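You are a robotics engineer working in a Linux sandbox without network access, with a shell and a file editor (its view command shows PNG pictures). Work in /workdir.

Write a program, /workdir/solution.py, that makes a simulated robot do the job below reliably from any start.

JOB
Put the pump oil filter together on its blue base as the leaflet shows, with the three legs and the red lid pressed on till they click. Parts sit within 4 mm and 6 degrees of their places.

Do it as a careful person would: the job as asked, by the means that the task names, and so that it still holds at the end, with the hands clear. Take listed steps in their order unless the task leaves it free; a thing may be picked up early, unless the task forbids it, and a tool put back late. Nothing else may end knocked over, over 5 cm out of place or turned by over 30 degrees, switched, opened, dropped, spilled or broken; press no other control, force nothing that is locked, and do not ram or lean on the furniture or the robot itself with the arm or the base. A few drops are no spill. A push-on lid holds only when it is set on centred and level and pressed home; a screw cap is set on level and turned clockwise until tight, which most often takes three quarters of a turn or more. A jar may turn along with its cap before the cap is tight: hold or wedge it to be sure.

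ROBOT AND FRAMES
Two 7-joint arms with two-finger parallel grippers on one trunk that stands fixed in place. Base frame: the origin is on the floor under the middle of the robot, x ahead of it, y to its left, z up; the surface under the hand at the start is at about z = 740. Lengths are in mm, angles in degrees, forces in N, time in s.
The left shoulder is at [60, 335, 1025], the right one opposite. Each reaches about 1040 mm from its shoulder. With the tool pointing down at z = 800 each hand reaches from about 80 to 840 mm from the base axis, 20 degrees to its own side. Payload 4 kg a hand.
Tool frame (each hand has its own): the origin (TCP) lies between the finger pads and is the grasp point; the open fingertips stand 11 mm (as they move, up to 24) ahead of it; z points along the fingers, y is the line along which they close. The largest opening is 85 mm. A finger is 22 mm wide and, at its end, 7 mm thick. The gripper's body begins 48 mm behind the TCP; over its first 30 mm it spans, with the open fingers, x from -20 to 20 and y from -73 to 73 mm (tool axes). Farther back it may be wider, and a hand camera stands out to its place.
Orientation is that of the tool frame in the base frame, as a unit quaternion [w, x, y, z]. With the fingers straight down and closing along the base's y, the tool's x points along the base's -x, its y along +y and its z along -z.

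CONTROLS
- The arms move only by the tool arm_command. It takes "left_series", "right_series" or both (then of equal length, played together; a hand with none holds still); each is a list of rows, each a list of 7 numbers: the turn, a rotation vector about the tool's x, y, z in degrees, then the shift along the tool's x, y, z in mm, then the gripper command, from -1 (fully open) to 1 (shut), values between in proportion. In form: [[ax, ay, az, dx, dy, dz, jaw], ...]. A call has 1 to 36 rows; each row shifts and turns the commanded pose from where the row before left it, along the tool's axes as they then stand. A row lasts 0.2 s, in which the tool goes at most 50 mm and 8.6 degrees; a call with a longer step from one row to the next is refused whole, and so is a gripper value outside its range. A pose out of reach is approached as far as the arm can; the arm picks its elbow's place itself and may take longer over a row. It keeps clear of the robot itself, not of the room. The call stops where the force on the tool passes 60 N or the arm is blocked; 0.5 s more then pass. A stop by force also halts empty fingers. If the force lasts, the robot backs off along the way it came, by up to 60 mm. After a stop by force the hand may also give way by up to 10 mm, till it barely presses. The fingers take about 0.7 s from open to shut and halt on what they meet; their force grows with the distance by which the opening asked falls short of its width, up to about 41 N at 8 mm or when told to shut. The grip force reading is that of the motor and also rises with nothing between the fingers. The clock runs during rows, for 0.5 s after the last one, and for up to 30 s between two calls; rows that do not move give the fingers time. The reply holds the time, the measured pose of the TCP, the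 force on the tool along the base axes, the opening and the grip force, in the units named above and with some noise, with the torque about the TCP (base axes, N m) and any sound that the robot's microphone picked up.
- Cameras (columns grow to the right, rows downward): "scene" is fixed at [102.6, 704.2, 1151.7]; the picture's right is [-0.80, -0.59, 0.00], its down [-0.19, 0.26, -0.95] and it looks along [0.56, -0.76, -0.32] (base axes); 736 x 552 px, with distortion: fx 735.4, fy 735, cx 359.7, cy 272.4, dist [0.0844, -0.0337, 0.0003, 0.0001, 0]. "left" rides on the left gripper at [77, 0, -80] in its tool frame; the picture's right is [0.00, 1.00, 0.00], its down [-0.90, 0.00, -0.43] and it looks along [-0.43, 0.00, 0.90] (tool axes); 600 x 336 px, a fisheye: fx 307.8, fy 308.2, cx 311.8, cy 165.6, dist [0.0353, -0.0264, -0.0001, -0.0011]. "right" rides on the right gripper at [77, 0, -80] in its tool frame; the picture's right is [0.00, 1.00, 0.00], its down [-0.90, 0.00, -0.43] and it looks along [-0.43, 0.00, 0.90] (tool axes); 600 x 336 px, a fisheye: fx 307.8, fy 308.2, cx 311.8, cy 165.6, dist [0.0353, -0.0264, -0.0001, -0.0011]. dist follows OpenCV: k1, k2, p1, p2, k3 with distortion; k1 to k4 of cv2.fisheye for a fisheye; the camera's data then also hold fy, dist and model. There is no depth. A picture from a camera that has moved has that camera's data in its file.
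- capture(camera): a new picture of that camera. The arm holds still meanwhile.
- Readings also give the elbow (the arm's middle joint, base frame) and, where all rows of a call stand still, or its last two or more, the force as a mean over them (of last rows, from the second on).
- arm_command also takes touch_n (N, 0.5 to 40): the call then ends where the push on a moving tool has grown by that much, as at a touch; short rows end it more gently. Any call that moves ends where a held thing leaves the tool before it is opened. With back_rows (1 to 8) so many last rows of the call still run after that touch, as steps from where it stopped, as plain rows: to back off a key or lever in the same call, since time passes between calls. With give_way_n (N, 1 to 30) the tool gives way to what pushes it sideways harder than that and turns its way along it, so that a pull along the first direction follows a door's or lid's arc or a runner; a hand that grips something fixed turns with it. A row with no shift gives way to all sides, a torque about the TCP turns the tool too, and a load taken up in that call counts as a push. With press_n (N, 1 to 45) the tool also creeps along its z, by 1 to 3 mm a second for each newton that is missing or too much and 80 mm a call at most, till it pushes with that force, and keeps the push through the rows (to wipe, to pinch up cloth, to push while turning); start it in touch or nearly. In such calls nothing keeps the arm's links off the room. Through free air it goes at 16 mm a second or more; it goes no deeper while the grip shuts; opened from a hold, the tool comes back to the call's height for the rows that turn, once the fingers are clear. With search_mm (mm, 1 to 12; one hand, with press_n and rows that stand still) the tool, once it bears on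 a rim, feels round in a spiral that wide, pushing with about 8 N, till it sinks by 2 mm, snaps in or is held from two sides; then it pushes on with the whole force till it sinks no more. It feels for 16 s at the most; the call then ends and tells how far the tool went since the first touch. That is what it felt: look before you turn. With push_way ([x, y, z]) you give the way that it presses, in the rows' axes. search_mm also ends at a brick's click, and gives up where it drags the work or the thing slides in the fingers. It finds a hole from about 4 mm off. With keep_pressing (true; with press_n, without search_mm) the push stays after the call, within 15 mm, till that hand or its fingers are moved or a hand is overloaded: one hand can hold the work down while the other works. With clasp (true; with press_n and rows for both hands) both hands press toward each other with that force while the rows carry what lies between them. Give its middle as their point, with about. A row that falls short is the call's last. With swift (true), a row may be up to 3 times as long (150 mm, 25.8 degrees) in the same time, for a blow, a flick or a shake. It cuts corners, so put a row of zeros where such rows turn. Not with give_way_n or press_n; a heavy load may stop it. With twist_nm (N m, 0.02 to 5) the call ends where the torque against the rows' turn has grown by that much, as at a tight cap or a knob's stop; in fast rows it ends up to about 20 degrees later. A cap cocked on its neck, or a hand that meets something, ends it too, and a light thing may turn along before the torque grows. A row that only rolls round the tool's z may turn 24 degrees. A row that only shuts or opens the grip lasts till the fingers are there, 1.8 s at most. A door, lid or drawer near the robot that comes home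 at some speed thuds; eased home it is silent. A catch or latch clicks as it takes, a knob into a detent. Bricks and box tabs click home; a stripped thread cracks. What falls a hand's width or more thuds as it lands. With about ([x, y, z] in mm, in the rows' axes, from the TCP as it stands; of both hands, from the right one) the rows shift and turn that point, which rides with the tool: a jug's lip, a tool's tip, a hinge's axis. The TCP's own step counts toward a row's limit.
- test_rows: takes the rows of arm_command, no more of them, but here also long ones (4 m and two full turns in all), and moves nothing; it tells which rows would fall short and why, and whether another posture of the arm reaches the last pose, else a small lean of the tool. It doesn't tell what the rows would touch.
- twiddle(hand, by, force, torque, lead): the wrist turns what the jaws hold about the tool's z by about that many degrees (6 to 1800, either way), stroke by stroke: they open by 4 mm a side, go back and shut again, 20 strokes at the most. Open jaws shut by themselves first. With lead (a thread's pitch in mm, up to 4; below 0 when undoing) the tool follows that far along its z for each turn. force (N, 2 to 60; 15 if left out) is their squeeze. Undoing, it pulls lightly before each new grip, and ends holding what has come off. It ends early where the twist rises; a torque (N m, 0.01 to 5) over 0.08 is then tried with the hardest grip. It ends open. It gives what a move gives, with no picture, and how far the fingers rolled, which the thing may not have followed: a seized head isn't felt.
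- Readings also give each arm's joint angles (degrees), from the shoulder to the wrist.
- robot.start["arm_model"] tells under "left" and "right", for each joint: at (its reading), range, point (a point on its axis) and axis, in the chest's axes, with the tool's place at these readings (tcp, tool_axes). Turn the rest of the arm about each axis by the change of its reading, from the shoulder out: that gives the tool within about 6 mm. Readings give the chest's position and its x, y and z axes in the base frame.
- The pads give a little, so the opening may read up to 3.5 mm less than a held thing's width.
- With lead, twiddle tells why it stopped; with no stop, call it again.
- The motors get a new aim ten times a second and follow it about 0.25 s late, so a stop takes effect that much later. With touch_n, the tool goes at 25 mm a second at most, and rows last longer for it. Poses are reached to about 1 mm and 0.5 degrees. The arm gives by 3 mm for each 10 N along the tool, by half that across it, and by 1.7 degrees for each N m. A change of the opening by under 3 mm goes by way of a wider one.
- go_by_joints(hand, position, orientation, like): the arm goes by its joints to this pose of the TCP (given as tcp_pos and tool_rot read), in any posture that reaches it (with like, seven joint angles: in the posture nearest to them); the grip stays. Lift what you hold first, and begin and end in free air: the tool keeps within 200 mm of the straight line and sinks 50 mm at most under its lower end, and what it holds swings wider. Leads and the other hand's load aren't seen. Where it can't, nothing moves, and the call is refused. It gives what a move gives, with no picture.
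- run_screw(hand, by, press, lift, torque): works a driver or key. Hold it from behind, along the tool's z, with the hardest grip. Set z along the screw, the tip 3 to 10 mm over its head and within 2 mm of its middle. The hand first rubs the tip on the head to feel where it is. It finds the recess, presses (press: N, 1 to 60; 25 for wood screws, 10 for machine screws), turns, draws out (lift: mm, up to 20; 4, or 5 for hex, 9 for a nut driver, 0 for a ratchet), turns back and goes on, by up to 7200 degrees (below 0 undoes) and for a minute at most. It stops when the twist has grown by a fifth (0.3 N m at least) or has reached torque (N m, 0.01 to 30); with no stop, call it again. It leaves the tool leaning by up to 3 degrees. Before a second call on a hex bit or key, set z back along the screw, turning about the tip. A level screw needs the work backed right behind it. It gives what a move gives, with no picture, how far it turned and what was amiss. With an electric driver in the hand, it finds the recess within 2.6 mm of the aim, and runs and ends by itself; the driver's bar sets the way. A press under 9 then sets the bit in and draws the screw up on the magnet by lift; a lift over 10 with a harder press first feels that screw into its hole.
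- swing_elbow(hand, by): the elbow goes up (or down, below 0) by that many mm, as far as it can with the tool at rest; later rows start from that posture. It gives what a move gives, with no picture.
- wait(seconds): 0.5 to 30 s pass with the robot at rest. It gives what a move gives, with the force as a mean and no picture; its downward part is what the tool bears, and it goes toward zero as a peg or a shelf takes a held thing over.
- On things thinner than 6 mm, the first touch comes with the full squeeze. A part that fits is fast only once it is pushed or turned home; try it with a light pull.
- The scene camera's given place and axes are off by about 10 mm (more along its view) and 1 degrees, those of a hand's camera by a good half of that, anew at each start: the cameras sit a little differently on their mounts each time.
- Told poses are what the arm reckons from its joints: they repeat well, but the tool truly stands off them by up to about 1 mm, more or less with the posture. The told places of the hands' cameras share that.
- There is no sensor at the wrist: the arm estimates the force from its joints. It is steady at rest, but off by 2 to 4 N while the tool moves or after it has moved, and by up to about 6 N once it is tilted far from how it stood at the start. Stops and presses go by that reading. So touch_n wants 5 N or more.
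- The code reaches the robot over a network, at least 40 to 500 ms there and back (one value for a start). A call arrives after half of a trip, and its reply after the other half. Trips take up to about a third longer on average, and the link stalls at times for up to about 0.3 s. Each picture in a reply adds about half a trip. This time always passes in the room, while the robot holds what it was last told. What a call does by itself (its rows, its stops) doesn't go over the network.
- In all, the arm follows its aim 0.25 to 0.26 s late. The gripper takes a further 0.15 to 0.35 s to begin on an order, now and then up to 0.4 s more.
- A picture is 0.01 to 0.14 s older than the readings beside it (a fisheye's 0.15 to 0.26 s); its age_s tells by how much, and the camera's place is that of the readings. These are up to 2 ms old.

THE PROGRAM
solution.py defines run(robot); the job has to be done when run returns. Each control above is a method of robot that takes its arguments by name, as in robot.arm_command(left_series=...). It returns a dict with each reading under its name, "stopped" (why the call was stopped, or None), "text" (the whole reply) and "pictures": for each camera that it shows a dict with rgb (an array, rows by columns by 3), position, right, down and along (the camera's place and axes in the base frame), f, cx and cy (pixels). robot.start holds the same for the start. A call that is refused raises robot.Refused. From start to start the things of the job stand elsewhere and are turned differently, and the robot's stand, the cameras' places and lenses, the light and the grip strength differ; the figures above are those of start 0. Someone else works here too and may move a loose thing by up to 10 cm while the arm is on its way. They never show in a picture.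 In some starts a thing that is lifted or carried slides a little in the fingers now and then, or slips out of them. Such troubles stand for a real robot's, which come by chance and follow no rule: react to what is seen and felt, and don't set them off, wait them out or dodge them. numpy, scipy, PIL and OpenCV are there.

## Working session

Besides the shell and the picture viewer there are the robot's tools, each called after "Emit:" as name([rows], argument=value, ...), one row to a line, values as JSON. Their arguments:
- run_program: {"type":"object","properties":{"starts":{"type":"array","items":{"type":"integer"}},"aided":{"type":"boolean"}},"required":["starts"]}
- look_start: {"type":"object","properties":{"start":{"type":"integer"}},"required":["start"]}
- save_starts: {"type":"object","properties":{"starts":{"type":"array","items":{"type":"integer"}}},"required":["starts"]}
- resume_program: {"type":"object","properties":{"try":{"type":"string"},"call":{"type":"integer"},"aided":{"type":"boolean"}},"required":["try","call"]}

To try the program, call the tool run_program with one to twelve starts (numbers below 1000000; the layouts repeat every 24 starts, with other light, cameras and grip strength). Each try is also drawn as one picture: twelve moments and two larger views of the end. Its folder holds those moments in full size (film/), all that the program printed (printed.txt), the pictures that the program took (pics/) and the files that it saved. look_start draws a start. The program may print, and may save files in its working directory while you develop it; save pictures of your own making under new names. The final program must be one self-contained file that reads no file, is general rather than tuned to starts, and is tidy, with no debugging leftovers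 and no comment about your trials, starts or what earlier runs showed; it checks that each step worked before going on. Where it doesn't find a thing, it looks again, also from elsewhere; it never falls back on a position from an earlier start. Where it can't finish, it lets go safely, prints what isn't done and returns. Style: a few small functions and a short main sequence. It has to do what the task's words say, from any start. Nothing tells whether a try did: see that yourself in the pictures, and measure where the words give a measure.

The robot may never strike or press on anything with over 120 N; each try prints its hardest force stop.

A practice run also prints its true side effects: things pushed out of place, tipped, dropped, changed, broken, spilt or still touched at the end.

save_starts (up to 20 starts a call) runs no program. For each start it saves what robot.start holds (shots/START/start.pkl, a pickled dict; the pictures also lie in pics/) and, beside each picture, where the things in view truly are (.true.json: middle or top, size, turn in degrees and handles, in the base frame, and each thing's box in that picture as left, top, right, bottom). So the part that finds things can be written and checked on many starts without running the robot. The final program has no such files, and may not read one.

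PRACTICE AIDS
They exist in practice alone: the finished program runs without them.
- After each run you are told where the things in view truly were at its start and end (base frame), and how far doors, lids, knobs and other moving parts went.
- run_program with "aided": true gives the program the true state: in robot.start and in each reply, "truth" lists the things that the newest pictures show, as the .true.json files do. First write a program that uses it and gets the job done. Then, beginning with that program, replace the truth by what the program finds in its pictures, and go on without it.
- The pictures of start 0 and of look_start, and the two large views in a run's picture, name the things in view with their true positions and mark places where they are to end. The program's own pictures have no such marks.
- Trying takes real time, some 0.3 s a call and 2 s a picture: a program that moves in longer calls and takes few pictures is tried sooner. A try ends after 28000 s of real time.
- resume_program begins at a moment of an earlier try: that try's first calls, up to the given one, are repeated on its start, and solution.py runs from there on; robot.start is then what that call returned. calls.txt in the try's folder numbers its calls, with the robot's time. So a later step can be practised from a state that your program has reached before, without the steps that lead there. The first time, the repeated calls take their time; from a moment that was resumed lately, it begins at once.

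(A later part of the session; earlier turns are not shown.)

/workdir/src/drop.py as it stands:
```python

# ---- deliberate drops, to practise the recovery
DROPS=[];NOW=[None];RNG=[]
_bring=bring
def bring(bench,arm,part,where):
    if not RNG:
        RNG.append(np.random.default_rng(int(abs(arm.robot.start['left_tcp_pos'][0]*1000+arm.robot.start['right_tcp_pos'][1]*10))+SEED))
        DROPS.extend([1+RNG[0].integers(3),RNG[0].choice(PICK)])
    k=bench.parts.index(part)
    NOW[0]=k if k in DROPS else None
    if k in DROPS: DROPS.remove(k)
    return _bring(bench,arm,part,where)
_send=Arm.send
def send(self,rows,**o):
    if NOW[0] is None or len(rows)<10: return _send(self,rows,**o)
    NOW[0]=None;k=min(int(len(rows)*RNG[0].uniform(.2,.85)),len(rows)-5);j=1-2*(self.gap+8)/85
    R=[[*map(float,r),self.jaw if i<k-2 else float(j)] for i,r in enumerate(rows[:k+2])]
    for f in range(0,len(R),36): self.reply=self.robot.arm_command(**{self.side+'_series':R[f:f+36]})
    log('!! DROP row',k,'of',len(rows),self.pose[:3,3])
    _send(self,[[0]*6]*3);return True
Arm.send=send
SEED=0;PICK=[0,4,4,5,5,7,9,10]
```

View /workdir/tmp/a.png

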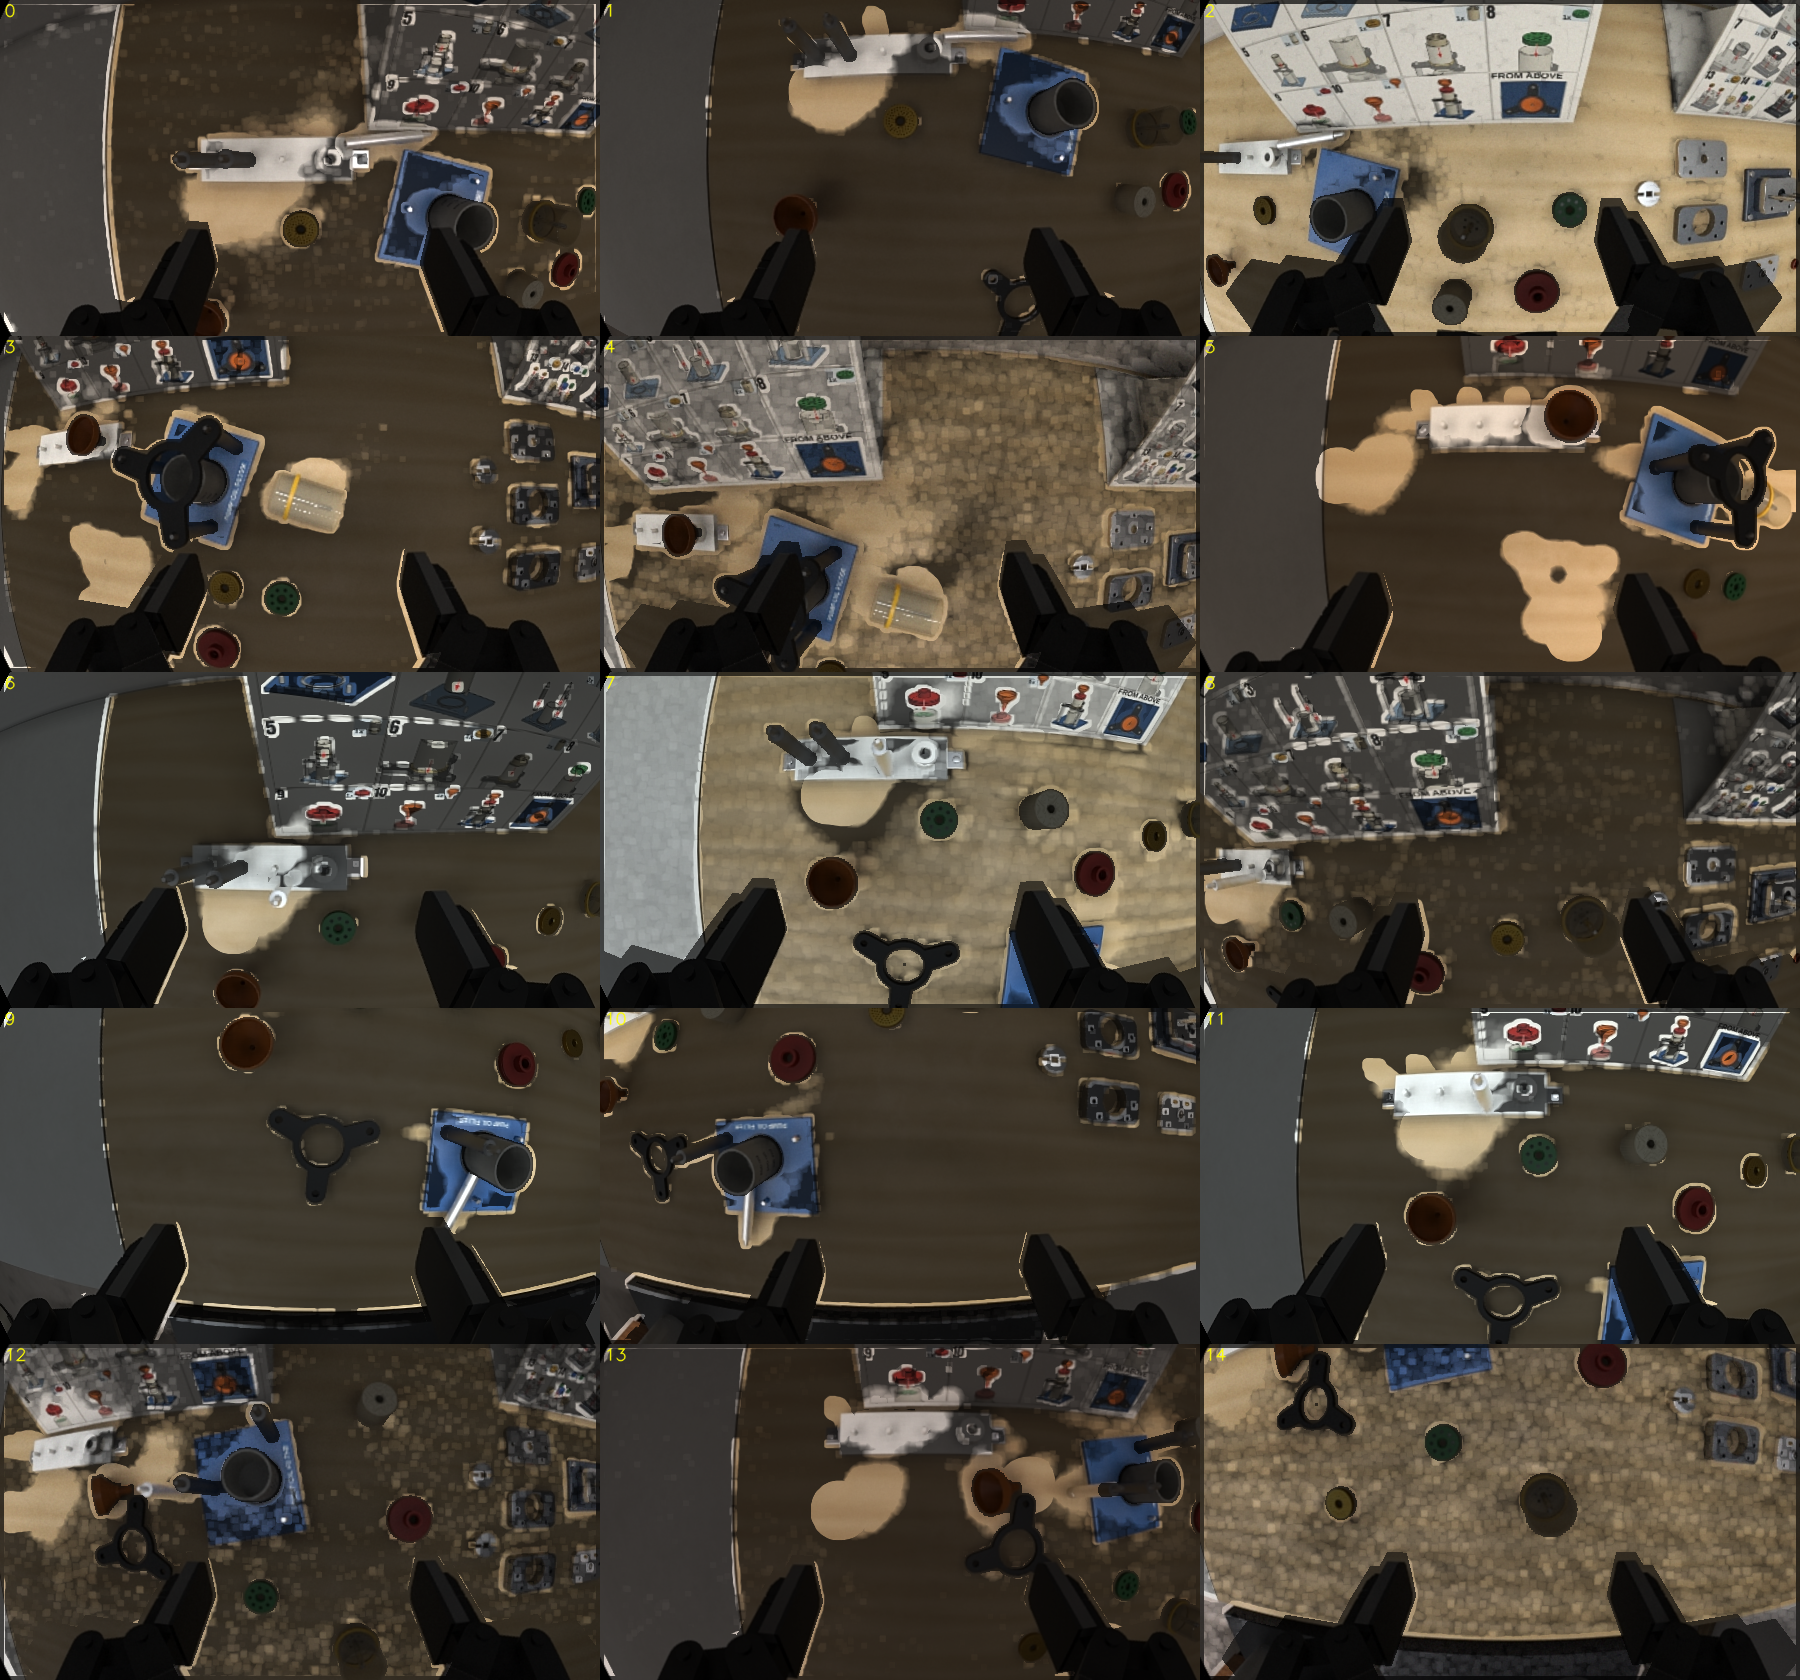

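```bash
cd /workdir && cat build.sh && wc -l src/*.py && cat src/geo.py src/shapes.py
```

```text
#!/bin/bash
cd /workdir/src; cat geo.py shapes.py see.py move.py task.py $( [ -n "$1" ] && echo log.py ) $( [ "$1" = drop ] && echo drop.py ) > ../solution.py; cd ..; python -c "import solution" && wc -l solution.py
   81 src/a_motion.py
  107 src/a_task.py
   22 src/drop.py
   64 src/geo.py
   65 src/log.py
  192 src/move.py
  325 src/see.py
  151 src/shapes.py
  388 src/task.py
 1395 total
from collections import namedtuple
from copy import copy
from functools import cache
from itertools import product

import cv2
import numpy as np
from numpy.linalg import inv, norm
from scipy import ndimage
from scipy.optimize import least_squares
from scipy.spatial import cKDTree
from scipy.spatial.transform import Rotation

TABLE = 740.0


# ---------------------------------------------------------------- poses

def pose(p=(0, 0, 0), turn=(0, 0, 0)):
    """4 x 4 pose from a place and a rotation vector in degrees."""
    T = np.eye(4)
    T[:3, :3] = cv2.Rodrigues(np.radians(np.array(turn, float)))[0]
    T[:3, 3] = p
    return T


def turn_of(T):
    return Rotation.from_matrix(T[:3, :3]).as_rotvec(degrees=True)


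def at(T, points):
    return np.asarray(points) @ T[:3, :3].T + T[:3, 3]


def up(height):
    return pose((0, 0, height))


def spin(angle):
    return pose(turn=(0, 0, angle))


def tip_over(angle):
    return pose(turn=(0, angle, 0))


def wrap(angle):
    return (angle + 180) % 360 - 180


def angle_between(a, b):
    return np.degrees(np.arctan2(norm(np.cross(a, b)), a @ b))


def circle(radius, start=0, end=360, count=48):
    a = np.radians(np.linspace(start, end, count, endpoint=end - start < 360))
    return radius * np.c_[np.cos(a), np.sin(a)]


def lifted(xy, z):
    return np.c_[xy, np.broadcast_to(z, len(xy))]


FLIP = pose(turn=(180, 0, 0))


# ---------------------------------------------------------------- the kit

def raster(*outlines):
    """Test for lying well inside the outlines (even-odd rule)."""
    image = np.zeros((1024, 1024), np.uint8)
    cv2.fillPoly(image, [np.round(o * 4 + 512).astype(np.int32) for o in outlines], 1)
    image = cv2.erode(image, np.ones((5, 5))) > 0
    return lambda a, b: image[tuple(np.clip(c * 4 + 512.5, 0, 1023).astype(int) for c in (b, a))]


def strokes(starts, ends, spacing=3.0):
    """Evenly spread points on straight lines, and the lines' directions there."""
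    length = norm(ends - starts, axis=1)
    total = np.cumsum(length)
    s = np.arange(spacing / 2, total[-1], spacing)
    i = np.searchsorted(total, s)
    way = (ends - starts)[i] / length[i, None]
    return ends[i] - (total[i] - s)[:, None] * way, way


class Lathe:
    """Turned piece: a profile of (radius, height) corners, from the foot outward and up."""

    def __init__(self, *profile, centre=(0, 0), clear=False, shiny=False):
        self.profile, self.centre, self.clear, self.shiny = np.array(profile, float), np.array([*centre, 0.0]), clear, shiny
        self.filled = raster(np.r_[self.profile, self.profile[::-1] * (-1, 1)] if profile[0][0] == 0 else self.profile)
        rings = [(circle(r, count=int(10 + 1.6 * r)), r, z) for r, z in profile if r]
        self.points = np.vstack([lifted(c, z) for c, r, z in rings]) + self.centre
        self.ways = np.vstack([lifted(c[:, ::-1] * (-1, 1) / r, 0) for c, r, z in rings])

    def holds(self, P):
        return self.filled(np.hypot(P[..., 0] - self.centre[0], P[..., 1] - self.centre[1]), P[..., 2])

    def edges(self, eye, sky):
        """The rings and the flanks; of a shiny piece on its side, only the band that mirrors the ceiling shows."""
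        e, lines, band = eye - self.centre, [], self.shiny and abs(sky[2]) < 0.5
        facing = np.arctan2(*(e / norm(e[:2]) + band * sky)[1::-1])
        for (r0, z0), (r1, z1) in zip(self.profile, self.profile[1:]):
            c = 0.87 if band else (r0 + (r1 - r0) / max(z1 - z0, 1e-3) * (e[2] - z0)) / (norm(e[:2]) + 1e-6)
            if z1 > z0 + 3 and abs(c) < 1:
                for a in facing + np.arccos(c) * np.array([-1, 1]):
                    lines.append([(r * np.cos(a), r * np.sin(a), z) for r, z in ((r0, z0), (r1, z1))])
        if not lines:
            return self.points, self.ways
        points, ways = strokes(*(np.array(lines) + self.centre).transpose(1, 0, 2))
        rings = self.ways @ (-np.sin(facing), np.cos(facing), 0) > (0.87 if band else -2)
        return np.r_[self.points[rings], points], np.r_[self.ways[rings], ways]


class Plate:
    """Flat piece: an outline, and any holes, drawn up from the foot."""
    clear = False

    def __init__(self, height, *outlines):
        self.height, self.filled = height, raster(*outlines)
        corners = [lifted(o, z) for o in outlines for z in (0, height)]
        self.points, self.ways = strokes(np.vstack(corners), np.vstack([np.roll(c, -1, 0) for c in corners]))

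    def holds(self, P):
        return self.filled(P[..., 0], P[..., 1]) & (abs(P[..., 2] - self.height / 2) < self.height / 2 - 0.3)

    def edges(self, eye, sky):
        return self.points, self.ways


def box(x0, x1, y0, y1):
    return np.array([(x0, y0), (x1, y0), (x1, y1), (x0, y1)], float)


def disc(height):
    return Lathe((5, 0), (22, 0), (22, height), (6.8, height), (5, height - 2))


def bracket_outline():
    pieces = []
    for a, b in zip(PIN_ANGLES, (*PIN_ANGLES[1:], PIN_ANGLES[0] + 360)):
        pieces += [at(spin(a), lifted(circle(13, -88, 88, 15) + (62, 0), 0))[:, :2], circle(36, a + 23.5, b - 23.5, 16)]
    return np.vstack(pieces)


PIN_ANGLES = (-25, 90, 205)
PINS = [at(spin(a), (62, 0, 0))[:2] for a in PIN_ANGLES]
RACK_PINS = [(0, -45), (0, 0), (0, 45)]
SOCKET = (0, -105)
SHAPES = dict(
    base=[Plate(10.2, box(-74.8, 74.8, -52.6, 82.1)), Lathe((32.9, 10), (32.9, 14.5), (28.3, 14.5), (28.3, 10)),
          *[Lathe((0, 10), (3, 10), (3, 27), (0, 27), centre=p) for p in PINS]],
    rack=[Plate(12.2, box(-28, 28, -134.8, 65.2)), Lathe((15, 12), (15, 32), (6.5, 32), (6.5, 12), centre=SOCKET),
          *[Lathe((0, 12), (3, 12), (3, 28), (0, 28), centre=p) for p in RACK_PINS]],
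    bracket=[Plate(9, bracket_outline(), circle(28), *[circle(4.8, count=12) + p for p in PINS])],
    beaker=[Lathe((0, 0), (27.7, 0), (27.7, 78.3), (25, 78.3), (25, 3.5), (0, 3.5))],
    leg=[Lathe((0, 0), (8, 1), (8, 105.8), (4, 105.8), (4, 119), (2, 122), (0, 122), shiny=True)],
    cup=[Lathe((26.5, 23), (30.2, 23), (30.2, 26.5), (26.5, 26.5)), Lathe((0, 4), (4, 4), (4, 76), (0, 80)),
         Lathe((0, 0), (26.8, 3), (27, 86), (24, 86), (0, 4), clear=True)],
    strainer=[disc(10)], cartridge=[disc(52.2)], spreader=[disc(10)],
    lid=[Lathe((0, 9), (27, 9), (27, 0), (29.9, 0), (29.9, 13), (12, 13), (12, 28), (8.6, 28), (6.5, 26), (0, 9))],
    funnel=[Lathe((3.5, 0), (4.7, 0), (5.5, 19.3), (10, 19.3), (10, 23), (28.1, 45.4), (28.1, 56), (26.4, 56),
                  (26.4, 45.4), (3.5, 21))])


# Colour against the table's wood (brightness, red - green, yellow - blue), then its spread.
TINTS = dict(base=(-.43, -.32, -.62, .3, .13, .2), rack=(.12, -.12, -.26, .25, .05, .08),
             bracket=(-.71, -.11, -.27, .25, .06, .1), beaker=(-.2, -.07, -.15, .3, .04, .07),
             leg=(-.14, -.09, -.21, .3, .05, .09), cup=(-.3, .06, .3, .25, .06, .14),
             strainer=(-.4, .11, .57, .4, .08, .18), cartridge=(-.03, -.05, -.08, .25, .03, .06),
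             spreader=(-.45, -.5, -.14, .3, .2, .14), lid=(-.45, .65, .17, .35, .22, .16),
             funnel=(-.81, .45, .66, .35, .13, .2))
# The mirror-like legs and the clear cup show only so much of their outlines.
FAINT = dict(leg=0.77, cup=0.83)
# The tilts at which a part can come to rest.
TILTS = dict(beaker=(0, 90, 180), leg=(0, 90), cup=(0, 93, 180), cartridge=(0, 90), funnel=(0, 63, 180))
ROUND = set(SHAPES) - {'base', 'rack', 'bracket'}


def filling(piece, spacing):
    low, high = piece.points.min(0), piece.points.max(0)
    points = np.mgrid[tuple(slice(a + 0.5, b, spacing) for a, b in zip(low, high))].reshape(3, -1).T
    return points[piece.holds(points)]


BODIES = {name: np.vstack([(0, 0, 0), *[np.r_[p.points, filling(p, 2)] for p in pieces]])
          for name, pieces in SHAPES.items()}
CORES = {name: np.random.default_rng(0).choice(filling(pieces[0], 1.3), 5000) for name, pieces in SHAPES.items()}


def middle(name, T):
    return at(T, CORES[name].mean(0))


def swatch(name, T):
    """Points of a part that show its colour; a standing leg's flanks only mirror the table."""
    return lifted(circle(6), 105.8) if name == 'leg' and abs(T[2, 2]) > 0.5 else CORES[name][:60]


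def has_room(name, T, others):
    """Whether a part could be there without reaching into the table or into another one."""
    P = at(T, CORES[name][:500])
    inside = [piece.holds(at(inv(O), P)) for other, O in others for piece in SHAPES[other]]
    return at(T, BODIES[name])[:, 2].min() > TABLE - 2.5 and np.sum(inside) < 10


def tilt_of(T):
    return angle_between(T[:3, 2], np.array([0, 0, 1]))


def resting(name, tilt):
    """The pose of a part that rests on the table at that tilt, with its middle over the origin."""
    T = tip_over(tilt)
    return pose((*-middle(name, T)[:2], TABLE - at(T, BODIES[name])[:, 2].min())) @ T
```

```bash
cd /workdir && cat src/see.py
```

```text
# ---------------------------------------------------------------- seeing

def fingertip(gap):
    """How far the fingertips stand ahead of the TCP."""
    return np.interp(gap, (0, 28, 44, 60, 85), (24.3, 23.8, 22, 19, 11))


class View:
    """One picture of a hand's camera, in a log colour space whose origin is the table's wood."""

    def __init__(self, picture, tool, gap, mount, wood=None):
        self.picture, self.tool, self.gap, self.mount = picture, tool, gap, mount
        light = np.log(cv2.GaussianBlur(picture['rgb'].astype(np.float32), (0, 0), 0.7) + 20)
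        colour = light @ np.float32([[1 / 3, 1, 0.5], [1 / 3, -1, 0.5], [1 / 3, 0, -1]])
        height, width = colour.shape[:2]
        self.wood = np.median(colour[:height * 2 // 3, width // 4:-width // 4], (0, 1)) if wood is None else wood
        self.colour = colour - self.wood
        gx, gy = (cv2.Sobel(colour, -1, *d, scale=1 / 8) for d in ((1, 0), (0, 1)))
        self.tensor = np.dstack([(a * b).sum(2) for a, b in ((gx, gx), (gx, gy), (gy, gy))])
        self.blurred = 0, self.tensor
        self.open, self.fresh, self.before = self.unhidden(), np.ones((height, width), np.float32), None

    @property
    def camera(self):
        return self.tool @ self.mount

    def project(self, P):
        """Pixels of points that are given in the camera's frame."""
        p = self.picture
        r = np.hypot(P[..., 0], P[..., 1]) + 1e-9
        t = np.minimum(np.arctan2(r, P[..., 2]), 1.4)
        bent = t * np.polyval([*p['dist'][::-1], 1], t * t) / r
        return P[..., :2] * bent[..., None] * (p['f'], p['fy']) + (p['cx'], p['cy'])

    def pixels(self, P):
        return self.project(at(inv(self.camera), P))

    def unhidden(self):
        """Mask of the pixels that the hand's own fingers leave free."""
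        mask = np.zeros(self.colour.shape[:2], np.uint8)
        mask[3:-3, 3:-3] = 1
        links = [[(x, out, back) for x in (-wide, wide) for out in outs for back in backs] for wide, outs, backs in (
            (11, (0, 7.5), (0, 38)), (8, (6, 14), (6, 44)), (14, (4, 30), (44, 56)), (19, (-1, 38), (54, 70)))]
        for side in (-1, 1):
            for link in links:
                P = np.array(link) * (1, side, -1) + (0, side * self.gap / 2, fingertip(self.gap))
                pixels = self.project(at(inv(self.mount), (P[:, None] + P) / 2))
                cv2.fillConvexPoly(mask, cv2.convexHull(np.round(pixels.reshape(-1, 2)).astype(np.int32)), 0)
        return cv2.erode(mask, np.ones((3, 3))).astype(np.float32)

    def without(self, things):
        """This view with the things blanked out."""
        view, mask = copy(self), np.ones_like(self.open)
        for name, T in things:
            x, y = np.round(self.pixels(at(T, BODIES[name]))).astype(int).T
            mask[np.clip(y, 0, mask.shape[0] - 1), np.clip(x, 0, mask.shape[1] - 1)] = 0
        view.open = self.open * cv2.erode(cv2.morphologyEx(mask, cv2.MORPH_OPEN, np.ones((9, 9))), np.ones((3, 3)))
        return view

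    def news(self):
        """This view with only those colours and edges left that the first picture from this place didn't have."""
        view, pixels = copy(self), np.indices(self.open.shape)[::-1].transpose(1, 2, 0)
        slope = (pixels - (self.picture['cx'], self.picture['cy'])) / self.picture['f']
        angle = norm(slope, axis=2, keepdims=True)
        P = at(self.camera, 400 * np.dstack([slope * np.sinc(angle / np.pi), np.cos(angle)]))
        old = self.sample(self.before.colour, pixels + self.before.pixels(P) - self.pixels(P))
        change = norm(cv2.GaussianBlur(self.colour - old, (0, 0), 1) / np.float32([0.12, 0.04, 0.07]), axis=2)
        view.fresh = cv2.dilate(np.clip(2 * change - 1, 0, 1), np.ones((5, 5)))
        view.tensor = self.tensor * view.fresh[..., None] ** 2
        view.blurred = 0, view.tensor
        return view

    def sample(self, image, pixels, how=cv2.INTER_LINEAR):
        flat = pixels.reshape(-1, pixels.shape[-2], 2).astype(np.float32)
        return cv2.remap(image, flat, None, how).reshape(*pixels.shape[:-1], *image.shape[2:])

    def shows(self, P):
        return self.sample(self.open, self.pixels(P))

    def likeness(self, name, P):
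        """From 0 to 1: how well the colours at these points suit the part; with no name, anything but wood."""
        colour, fresh = (self.sample(image, self.pixels(P)) for image in (self.colour, self.fresh))
        foreign = fresh * (1 - np.exp(-((colour[..., 1:] / (0.05, 0.11)) ** 2).sum(-1) ** 2))
        if name is None:
            return foreign
        return foreign * np.exp(-(((colour - TINTS[name][:3]) / TINTS[name][3:]) ** 2).sum(-1) / 6)

    def outline(self, name, T, others=(), every=1):
        """Points and directions, in the part's frame, of those edges that this view would show."""
        eye = at(inv(T), self.camera[:3, 3])
        points, ways = (np.vstack(a)[::every] for a in zip(*[piece.edges(eye, T[2, :3]) for piece in SHAPES[name]]))
        sight = (eye - points) / norm(eye - points, axis=1)[:, None]
        rays = points[:, None] + np.r_[0.6, 1:30:1.5, 30:200:3][:, None] * sight[:, None]
        shown = np.ones(len(points), bool)
        for other, O in [(name, T), *others]:
            local = at(inv(O) @ T, rays[shown])
            shown[shown] = ~np.any([piece.holds(local) for piece in SHAPES[other] if not piece.clear], axis=(0, 2))
        shown[0] = True
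        return points[shown], ways[shown]

    def trace(self, T, points, ways):
        """Pixels of edge points and the edges' normals there, for one pose or a stack of them."""
        C = inv(self.camera) @ T
        R = np.swapaxes(C[..., :3, :3], -1, -2)
        P = points @ R + C[..., None, :3, 3]
        pixels = self.project(P)
        along = self.project(P + 0.1 * ways @ R) - pixels
        return pixels, along[..., ::-1] * (-1, 1) / (norm(along, axis=-1, keepdims=True) + 1e-9)

    def contrast(self, pixels, normals, blur):
        """From 0 to 1: how clearly the picture has an edge of that direction at those pixels."""
        if blur != self.blurred[0]:
            self.blurred = blur, cv2.GaussianBlur(self.tensor, (0, 0), blur) if blur else self.tensor
        a, b, c = np.moveaxis(self.sample(self.blurred[1], pixels), -1, 0)
        x, y = normals[..., 0], normals[..., 1]
        across = a * x * x + 2 * b * x * y + c * y * y
        return np.maximum(2 * across - a - c, 0) / (a + c + 0.02 ** 2)

    def nearest_edges(self, pixels, normals, reach):
        """Signed distances to the picture's edges along the normals, and weights for them."""
        s = np.arange(-2 * reach - 1, 2 * reach + 1.01, 0.5)
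        profile = self.sample(self.colour, pixels[:, None] + s[:, None] * normals[:, None], cv2.INTER_CUBIC)
        slope = norm(profile[:, 2:] - profile[:, :-2], axis=2)
        before, here, after = slope[:, :-2], slope[:, 1:-1], slope[:, 2:]
        clear = here ** 2 / (here ** 2 + 0.04 ** 2) * (here >= before) * (here > after)
        best = np.arange(len(pixels)), (clear * here ** 0.3 * np.exp(-0.5 * (s[2:-2] / reach) ** 2)).argmax(1)
        shift = s[2:-2] + 0.25 * np.clip((before - after) / (before - 2 * here + after - 1e-9), -2, 2)
        return shift[best], clear[best] * self.sample(self.open, pixels[None])[0]


LEVEL = (20, 20, 0.01, 0.01, 0.01, 20)
FREE = (20, 20, 20, 10, 10, 10)


def refine(name, T, views, slack, others=(), frame=None):
    """Fit a part's pose to the edges in the views; slack is the doubt about it along and about the frame's axes."""
    frame = pose(middle(name, T)) if frame is None else frame
    local, slack, x = inv(frame) @ T, np.array(slack, float), np.zeros(6)
    for turn, reach in enumerate((3, 2, 2, 1.5, 1, 1)):
        poses = np.array([frame @ pose(y[:3], y[3:]) @ local for y in x + np.eye(7, 6, -1) * 0.01])
        if turn % 3 == 0:
            outlines = [v.outline(name, poses[0], others) for v in views]
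        H, g = np.diag(slack ** -2), -x / slack ** 2
        for view, outline in zip(views, outlines):
            pixels, normals = view.trace(poses, *outline)
            miss, weight = view.nearest_edges(pixels[0], normals[0], reach)
            weight /= (1 + (miss / reach) ** 2) ** 2
            J = ((pixels[1:] - pixels[0]) * normals[0]).sum(2) / 0.01
            H, g = H + J * weight @ J.T, g + J @ (weight * miss)
        x = x + np.linalg.solve(H, g)
    return frame @ pose(x[:3], x[3:]) @ local


def match(name, poses, views, others=(), coarse=0):
    """For poses near each other: how far the views bear out the part's outline and colour, give or take coarse mm."""
    T = poses[len(poses) // 2]
    core = np.einsum('nij,kj->nki', poses[:, :3, :3], swatch(name, T)) + poses[:, None, :3, 3]
    edges, colours = [], []
    for view in views:
        pixels, normals = view.trace(poses, *view.outline(name, T, others, 3 if coarse else 1))
        blur = round(coarse * view.picture['f'] / norm(view.camera[:3, 3] - middle(name, T)))
        edges.append((view.contrast(pixels, normals, blur), view.sample(view.open, pixels)))
        colours.append((view.likeness(name, core), view.shows(core)))
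    edge, colour = ((unseen + sum((a * b).sum(1) for a, b in c)) / (5 + sum(b.sum(1) for a, b in c))
                    for c, unseen in ((edges, 0), (colours, 2)))
    lone_band = name == 'leg' and abs(T[2, 2]) < 0.5
    return edge * np.clip(0.4 + 1.5 * colour, 0, 1) * (edge if lone_band else 1 / FAINT.get(name, 1))


CELL = 2
GRID = np.mgrid[320:960:CELL, -560:560:CELL].transpose(1, 2, 0).astype(float)


def cells(P):
    index = np.round((P[..., :2] - GRID[0, 0]) / CELL).astype(int)
    return tuple(np.clip(index[..., k], 0, GRID.shape[k] - 1) for k in (0, 1))


def guesses(name, rest, views, clutter, count=6):
    """Rough poses like rest, where the part's footprint covers most of its colour and little of it lies around."""
    grid, tilt = GRID[::2, ::2], round(tilt_of(rest))
    P = np.dstack([grid, np.full(grid.shape[:2], at(rest, swatch(name, rest))[:, 2].mean())])
    seen = [v.shows(P) for v in views]
    like = sum(v.likeness(name, P) * s for v, s in zip(views, seen)) / (sum(seen) + 0.3)
    turns = [spin(a) @ rest for a in range(0, 1 if name in ROUND and tilt % 180 == 0 else 360, 6)]
    fits = []
    for T in turns:
        footprint = np.zeros((81, 81))
        footprint[tuple(np.round(at(T, CORES[name])[:, :2] / (2 * CELL) + 40).astype(int).T)] = 1
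        tight, wide = (cv2.GaussianBlur(footprint / footprint.sum(), (0, 0), blur) for blur in (0.7, 4))
        fits.append(cv2.filter2D(like, -1, tight - wide, borderType=cv2.BORDER_CONSTANT))
    peaks = np.where(fits == ndimage.maximum_filter(fits, 7, mode='wrap'), fits, 0) * (clutter[::2, ::2] == 0)
    best = np.unravel_index(np.argsort(-peaks.ravel())[:count], peaks.shape)
    return [pose((*grid[i, j], 0)) @ turns[k] for k, i, j in zip(*best)]


def sweep(name, T, views, others=(), step=3):
    """The best pose on a grid of level shifts."""
    shifts = np.arange(-4, 5) * step
    poses = np.array([pose((x, y, 0)) @ T for x in shifts for y in shifts])
    return poses[match(name, poses, views, others, coarse=0.6 * step).argmax()]


def best_of(name, poses, views, others=(), handicap=0):
    """Score and pose of the best fit; all but the first have to win by the handicap."""
    scores = np.array([match(name, T[None], views, others)[0] for T in poses])
    best = np.argmax(scores + handicap * (np.arange(len(poses)) == 0))
    return scores[best], poses[best]


def recheck(name, T, views, others=()):
    """Score and fitted pose of a part that is expected at about T."""
    starts = T, sweep(name, T, views, others, 1), sweep(name, sweep(name, T, views, others), views, others, 1)
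    return best_of(name, [refine(name, X, views, LEVEL, others) for X in starts], views, others, 0.01)


def grope(name, T, views, others):
    """The best fit near T at any height and slant."""
    scatter = np.random.default_rng(0).normal(size=(601, 6)) * (6, 6, 6, 10, 10, 10)
    scatter[300] = 0
    for spread in (1, 0.7, 0.4):
        centre = pose(middle(name, T))
        tries = np.array([centre @ pose(x[:3], x[3:]) @ inv(centre) @ T for x in spread * scatter])
        tries[:, 2, 3] = np.maximum(tries[:, 2, 3], TABLE - (tries[:, 2, :3] @ BODIES[name][::9].T).min(1))
        best = np.argsort(-match(name, tries, views, others, coarse=2.5 * spread))[:3]
        fits = [refine(name, X, views, FREE, others) for X in tries[best]]
        T = best_of(name, [T, *[X for X in fits if has_room(name, X, others)]], views, others)[1]
    return T


def settle(name, T, views, others=()):
    """Score and fitted pose of a part near T: as it rests on the table, unless it clearly lies on another one."""
    fit, T = recheck(name, T, views, others)
    footprint = cKDTree(at(T, BODIES[name][::9])[:, :2])
    if not any(footprint.query(at(O, BODIES[other][::9])[:, :2], distance_upper_bound=5)[0].min() < 5 for other, O in others):
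        return fit, T
    fits = [T, recheck(name, up(10) @ T, views, others)[1]]
    fit, T = best_of(name, fits, views, others, 0.03)
    return best_of(name, [T, grope(name, T, views, others)], views, others, 0.05) if 0.3 < fit < 0.8 else (fit, T)


def likeliest(fits):
    """The best of some scores and poses; a part on its head hides edges that it shows upright, so it has to win clearly."""
    return max(fits, key=lambda f: f[0] - 0.12 * (tilt_of(f[1]) > 150), default=(0, None))


def align_leg(T, views):
    """A lying leg, slid along itself or turned end for end till its shank and its thin peg cover its colour best."""
    z, w = np.mgrid[1:122:2, -6:7]
    z, w = (c[abs(w) < np.where(z < 106, 7, 3), None] for c in (z, w))

    def cover(X):
        return sum(v.likeness('leg', X[:3, 3] + (0, 0, 3) + z * X[:3, 2] + w * np.cross(X[:3, 2], (0, 0, 1))).sum() for v in views)

    return max((X @ up(shift) for X in (T, T @ up(122) @ FLIP) for shift in range(-24, 25, 2)), key=cover)


def detect(name, views, others=(), clutter=np.zeros(GRID.shape[:2])):
    """Score and pose of the best fit of a part anywhere on the table."""
    found, rests = [], [resting(name, tilt) for tilt in TILTS.get(name, (0,))]
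    for rest in [up(11) @ rests[0]] * (name == 'leg') + rests:
        rough = []
        for T in guesses(name, rest, views, clutter):
            near = [v for v in views if v.shows(at(T, CORES[name][:60])).mean() > 0.3]
            if near and not claimed(name, T, others):
                T = refine(name, sweep(name, T, near), near, LEVEL)
                rough.append((best_of(name, [T], near)[0], T, near))
        for _, T, near in sorted(rough, key=lambda r: -r[0])[:2]:
            found.append(settle(name, T, near, [(n, O) for n, O in others if norm(O[:2, 3] - T[:2, 3]) < 160]))
        if likeliest(found)[0] > 0.75 and name != 'leg':
            break
    return likeliest([(fit, T) for fit, T in found if not claimed(name, T, others)])


def in_fingers(name, T, view):
    """Score and fitted pose of a held part that was last known at T; it may have slid or swung since."""
    grip, loose = view.tool @ up(fingertip(view.gap) - 10), 1 if name in ROUND else 4
    moves = np.array([(drop, swing) for drop in range(-10, 40) for swing in np.linspace(-5, 5, 11) * loose ** 0.7])
    poses = np.array([up(-drop) @ grip @ tip_over(swing) @ inv(grip) @ T for drop, swing in moves])
    odds = match(name, poses, [view], coarse=0.6) - 0.01 * abs(moves[:, 1]) / loose
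    fits = [refine(name, X, [view], np.array((0.2, 0.1, along, 0.05, 0.1, 0.1)) * loose, frame=grip)
            for X, along in ((T, 0.2), (poses[odds.argmax()], 1))]
    return best_of(name, fits, [view], handicap=0.03)


def claimed(name, T, others):
    """Whether a like part is already known to be there."""
    return any(other == name and norm((middle(name, O) - middle(name, T))[:2]) < 12 for other, O in others)


def sight_base(view):
    """Score and pose of the base as one view has it, whose camera may be well off its told place."""
    fit, T = detect('base', [view])
    if fit < 0.3:
        return 0, T
    fits = [pose(k * (middle('base', T) - view.camera[:3, 3])) @ T for k in (-0.06, -0.03, 0, 0.03, 0.06)]
    for _ in range(2):
        fits = [refine('base', sweep('base', X, [view], step=1), [view], FREE) for X in fits]
    return best_of('base', fits, [view])


def fit_mount(views):
    """Adjust the camera's place on the hand till the views agree on the base; tells whether they do."""
    mount, start, body = views[0].mount, views[0].mount.copy(), BODIES['base'][::150]
    sightings = [(view, at(T, body), T) for view in views for fit, T in [sight_base(view)] if fit > 0.7]
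    sightings = [(view, view.pixels(P), view.shows(P)[:, None], T) for view, P, T in sightings if view.shows(P).mean() > 0.6]
    if len(sightings) < 4:
        return False

    def misfit(x):
        mount[:] = start @ pose(x[:3], x[3:6])
        P = at(pose((*x[6:8], TABLE), (0, 0, x[8])), body)
        return np.concatenate([((view.pixels(P) - seen) * shown).ravel() for view, seen, shown, _ in sightings])

    base = sightings[-1][-1]
    guess = np.r_[np.zeros(6), base[:2, 3], turn_of(base)[2]]
    x = least_squares(lambda x: np.r_[misfit(x), x[:6] / (6, 6, 6, 0.6, 0.6, 0.6)], guess, loss='soft_l1').x
    agreed = np.sqrt(np.mean(misfit(x) ** 2)) < 1
    if not agreed:
        mount[:] = start
    for view in views:
        view.open = view.unhidden()
    return agreed
```

```bash
cd /workdir && cat src/move.py
```

```text
# ---------------------------------------------------------------- room to move

@cache
def hull(gap):
    """Points on the outside of the hand, in the tool's frame."""
    sections = (0, (0, 7), 11), (18, (8,), 11), (36, (14,), 13), (46, (22, 31), 14), (60, (31,), 20)
    fingers = [(x, side * (gap / 2 + out), fingertip(gap) - back) for back, outs, wide in sections
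               for side in (-1, 1) for out in outs for x in np.linspace(-wide, wide, 5)]
    palm = [(x, y, -48) for x in (-20, 0, 20) for y in range(-48, 49, 8)]
    camera = [(x, y, z) for x, z in ((45, -62), (65, -62), (85, -66), (105, -78)) for y in range(-40, 41, 10)]
    return np.vstack([fingers, palm, camera, *[lifted(circle(48, count=16), z) for z in (-85, -150, -230)]])


class Relief:
    """How high things stand on the table, once for each of a row of margins around them."""
    MARGINS = np.array([0, 2, 4, 6, 10, 22])

    def __init__(self, things, clutter=0):
        top = np.float32(np.zeros(GRID.shape[:2]) + clutter)
        for name, T in things:
            P = at(T, BODIES[name])
            np.maximum.at(top, cells(P), P[:, 2])
        discs = [np.uint8(np.hypot(*np.mgrid[-n:n + 1, -n:n + 1]) < n + 0.5) for n in self.MARGINS // CELL]
        self.tops = np.maximum([cv2.dilate(top, d) + min(m / 2, 3) for d, m in zip(discs, self.MARGINS)], TABLE)

    def overlap(self, poses, body):
        """For each margin and pose: by how much the body would have to rise to be clear."""
        P = body @ np.swapaxes(poses[:, :3, :3], 1, 2) + poses[:, None, :3, 3]
        return (self.tops[(slice(None), *cells(P))] - P[..., 2]).max(2)

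    def crowding(self, poses, gap):
        overlap = self.overlap(poses, hull(round(gap)))
        return (100, 30, 8, 3, 1, 0) @ np.clip(overlap / 2, 0, 1) + 20 * np.maximum(overlap[0], 0)

    def free_spot(self, near):
        room = ndimage.distance_transform_edt(self.tops[1] <= TABLE) * CELL
        handy = (abs(GRID - (560, 0)) < (150, 330)).all(2)
        merit = handy * (np.minimum(room, 100) - 0.15 * norm(GRID - near, axis=2) + 1000)
        return pose((*GRID.reshape(-1, 2)[merit.argmax()], 0))


def clutter_of(views, things):
    """Heights for whatever else covers the wood, taken to lean back from its front edge as a leaflet does."""
    P = np.dstack([GRID, np.full(GRID.shape[:2], TABLE)])
    bare = np.any([v.shows(P) * (1 - v.likeness(None, P)) > 0.5 for v in views], axis=0)
    bare = ndimage.binary_opening(bare, np.ones((11, 11)))
    covered = ~bare & (bare.cumsum(0) > 20) & (Relief(things).tops[-1] <= TABLE)
    covered = ndimage.binary_opening(covered, np.ones((5, 5)))
    rows = np.arange(len(covered))[:, None]
    depth = (rows - np.maximum.accumulate(rows * ~covered)) * CELL
    return covered * (TABLE + np.minimum(15 + 2 * depth, 270))


# ---------------------------------------------------------------- the arms

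class Mishap(Exception):
    """Things are not as they were thought to be."""


def hand(p, heading=0, pitch=0):
    """Tool pose with the fingers down; at heading 0 the camera is on the far side, and pitch swings it up."""
    return pose(p, (0, 0, heading)) @ tip_over(-pitch) @ FLIP


def heading_of(T):
    return np.degrees(np.arctan2(T[..., 1, 0] + T[..., 0, 1], T[..., 0, 0] - T[..., 1, 1]))


def camera_pose(picture):
    T = pose(picture['position'])
    T[:3, :3] = Rotation.from_matrix(np.transpose([picture[k] for k in ('right', 'down', 'along')])).as_matrix()
    return T


class Arm:
    UPPER, FORE, HAND = 421, 314, 309

    def __init__(self, robot, side):
        self.robot, self.side, self.reply = robot, side, robot.start
        self.sign = 1 if side == 'left' else -1
        self.shoulder = np.add(robot.start['chest position'], (60, 335 * self.sign, 0))
        self.told_mount = inv(self.pose) @ camera_pose(robot.start['pictures'][side])
        self.mount, self.wood, self.jaw = self.told_mount.copy(), None, -1.0
        self.held, self.width, self.clicked = None, 0, False

    @property
    def pose(self):
        T = pose(self.reply[self.side + '_tcp_pos'])
        T[:3, :3] = Rotation.from_quat(np.roll(self.reply[self.side + '_tool_rot'], -1)).as_matrix()
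        return T

    @property
    def gap(self):
        return self.reply[self.side + '_finger_gap']

    def look(self):
        picture = self.robot.capture(camera=self.side)['pictures'][self.side]
        tool = camera_pose(picture) @ inv(self.told_mount)
        tool[:3, 3] = self.pose[:3, 3]
        view = View(picture, tool, self.gap, self.mount, self.wood)
        self.wood = view.wood
        return view

    def bearing(self, T):
        return np.degrees(np.arctan2(T[..., 1, 3] - self.shoulder[1], T[..., 0, 3] - self.shoulder[0]))

    def wrist(self, T):
        return T[..., :3, 3] - self.HAND * T[..., :3, 2] - self.shoulder

    def strain(self, poses):
        """Cost of a stack of tool poses: long reach, a straight or overbent wrist, and much roll."""
        (x, y, z), (tx, ty, tz) = self.wrist(poses).T, poses[:, :3, 2].T
        out, reach = np.hypot(x, y), np.sqrt(x * x + y * y + z * z)
        corner = np.clip((self.FORE ** 2 + reach ** 2 - self.UPPER ** 2) / (2 * self.FORE * reach), -1, 1)
        bend = np.degrees(np.arctan2(z, out) - np.arccos(corner) - np.arctan2(tz, (x * tx + y * ty) / out))
        lean = np.degrees(np.arcsin((x * ty - y * tx) / out))
        roll = abs(wrap(heading_of(poses) - self.bearing(poses)))
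        excess = np.array([(reach - 680) / 20, (25 - np.hypot(np.maximum(bend, 0), lean)) / 5, (bend - 100) / 4,
                           roll / 90, (roll - 140) / 10, -self.sign * poses[:, 1, 3] / 200])
        return (np.maximum(excess, 0) ** 2).sum(0) + 1000 * ((reach < 290) | (reach > 722) | (roll > 160))

    def reachable(self, T):
        """The pose, drawn in toward the shoulder if it is too far out."""
        x, y, z = self.wrist(T)
        return pose(np.array([x, y, 0]) * min(np.sqrt(715 ** 2 - z * z) / np.hypot(x, y) - 1, 0)) @ T

    def path(self, goals, step):
        """Poses through the goals, with the wrist rolling the way round that its joint allows."""
        def coordinates(T, about):
            heading = about + wrap(heading_of(T) - about)
            return np.r_[T[:3, 3], heading, turn_of(spin(-heading) @ T @ FLIP)]

        roll = -self.sign * self.reply[self.side + '_joint angles'][6]
        stops = [coordinates(self.pose, self.bearing(self.pose) + roll), *[coordinates(T, self.bearing(T)) for T in goals]]
        counts = [int(max(norm(d[:3]) / step, norm(d[3:]) / 7)) + 2 for d in np.diff(stops, axis=0)]
        return [pose(x[:3], (0, 0, x[3])) @ pose(turn=x[4:]) @ FLIP
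                for a, b, count in zip(stops, stops[1:], counts) for x in np.linspace(a, b, count)[1:]]

    def send(self, rows, **options):
        """Play rows of turns and shifts; tells whether something stopped them."""
        rows = [[*map(float, row), self.jaw] for row in rows]
        for first in range(0, len(rows), 36):
            self.reply = self.robot.arm_command(**{self.side + '_series': rows[first:first + 36]}, **options)
            self.clicked |= 'snap' in str(self.reply.get('heard'))
            if self.reply['stopped']:
                return True
        return False

    def move(self, *goals, step=40, **options):
        poses = [self.pose, *self.path(goals, step)]
        steps = [inv(A) @ B for A, B in zip(poses, poses[1:])]
        return self.send([[*turn_of(D), *D[:3, 3]] for D in steps] + [[0] * 6] * 2, **options)

    def rise(self, height):
        self.move(self.reachable(up(height) @ self.pose), step=20)

    def grip(self, gap):
        self.jaw = float(np.clip(1 - 2 * gap / 85, -1, 1))
        self.send([[0] * 6])

    def travel(self, goal, relief, load=None):
        """Go to the goal, or as near over it as the relief allows; a load is kept low all the way."""
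        poses = np.array([self.pose, *self.path([goal], 15)])
        body = hull(self.gap) if load is None else np.r_[hull(self.gap), load]
        clear = poses[:, 2, 3] + relief.overlap(poses, body)[-1] + (40 if load is None else 32)
        apart = abs(np.arange(len(poses)) - np.arange(len(poses))[:, None])
        heights = np.maximum(clear - 20 * np.maximum(apart - 1, 0), goal[2, 3] if load is None else 0).max(1)
        if load is None:
            heights[:] = max(*heights, min(poses[0, 2, 3], goal[2, 3] + 100))
        route = [self.reachable(up(z - T[2, 3]) @ T) for z, T in zip(heights, poses)]
        end = self.reachable(up(max(clear[-1] - goal[2, 3], 0)) @ goal)
        return self.move(*(route[0], route[-1]) if load is None else route, end, step=40 if load is None else 22)

    def park(self):
        home = hand((400, 450 * self.sign, 1050))
        if norm(self.pose - home) > 10:
            self.move(self.aloft(), home)
            self.reply = self.robot.swing_elbow(hand=self.side, by=100)

    def aloft(self):
        return self.reachable(up(max(1030 - self.pose[2, 3], 0)) @ self.pose)

    def look_from(self, T, *via):
        self.move(*via, self.reachable(T))
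        return self.look()

    def facing(self, target, roll, pitch, distance):
        """Tool pose from which the camera sees the target above the fingers."""
        heading = self.bearing(pose(target)) + roll
        return hand(target - at(hand((0, 0, 0), heading, pitch) @ self.mount, (0, -0.15 * distance, distance)), heading, pitch)
```

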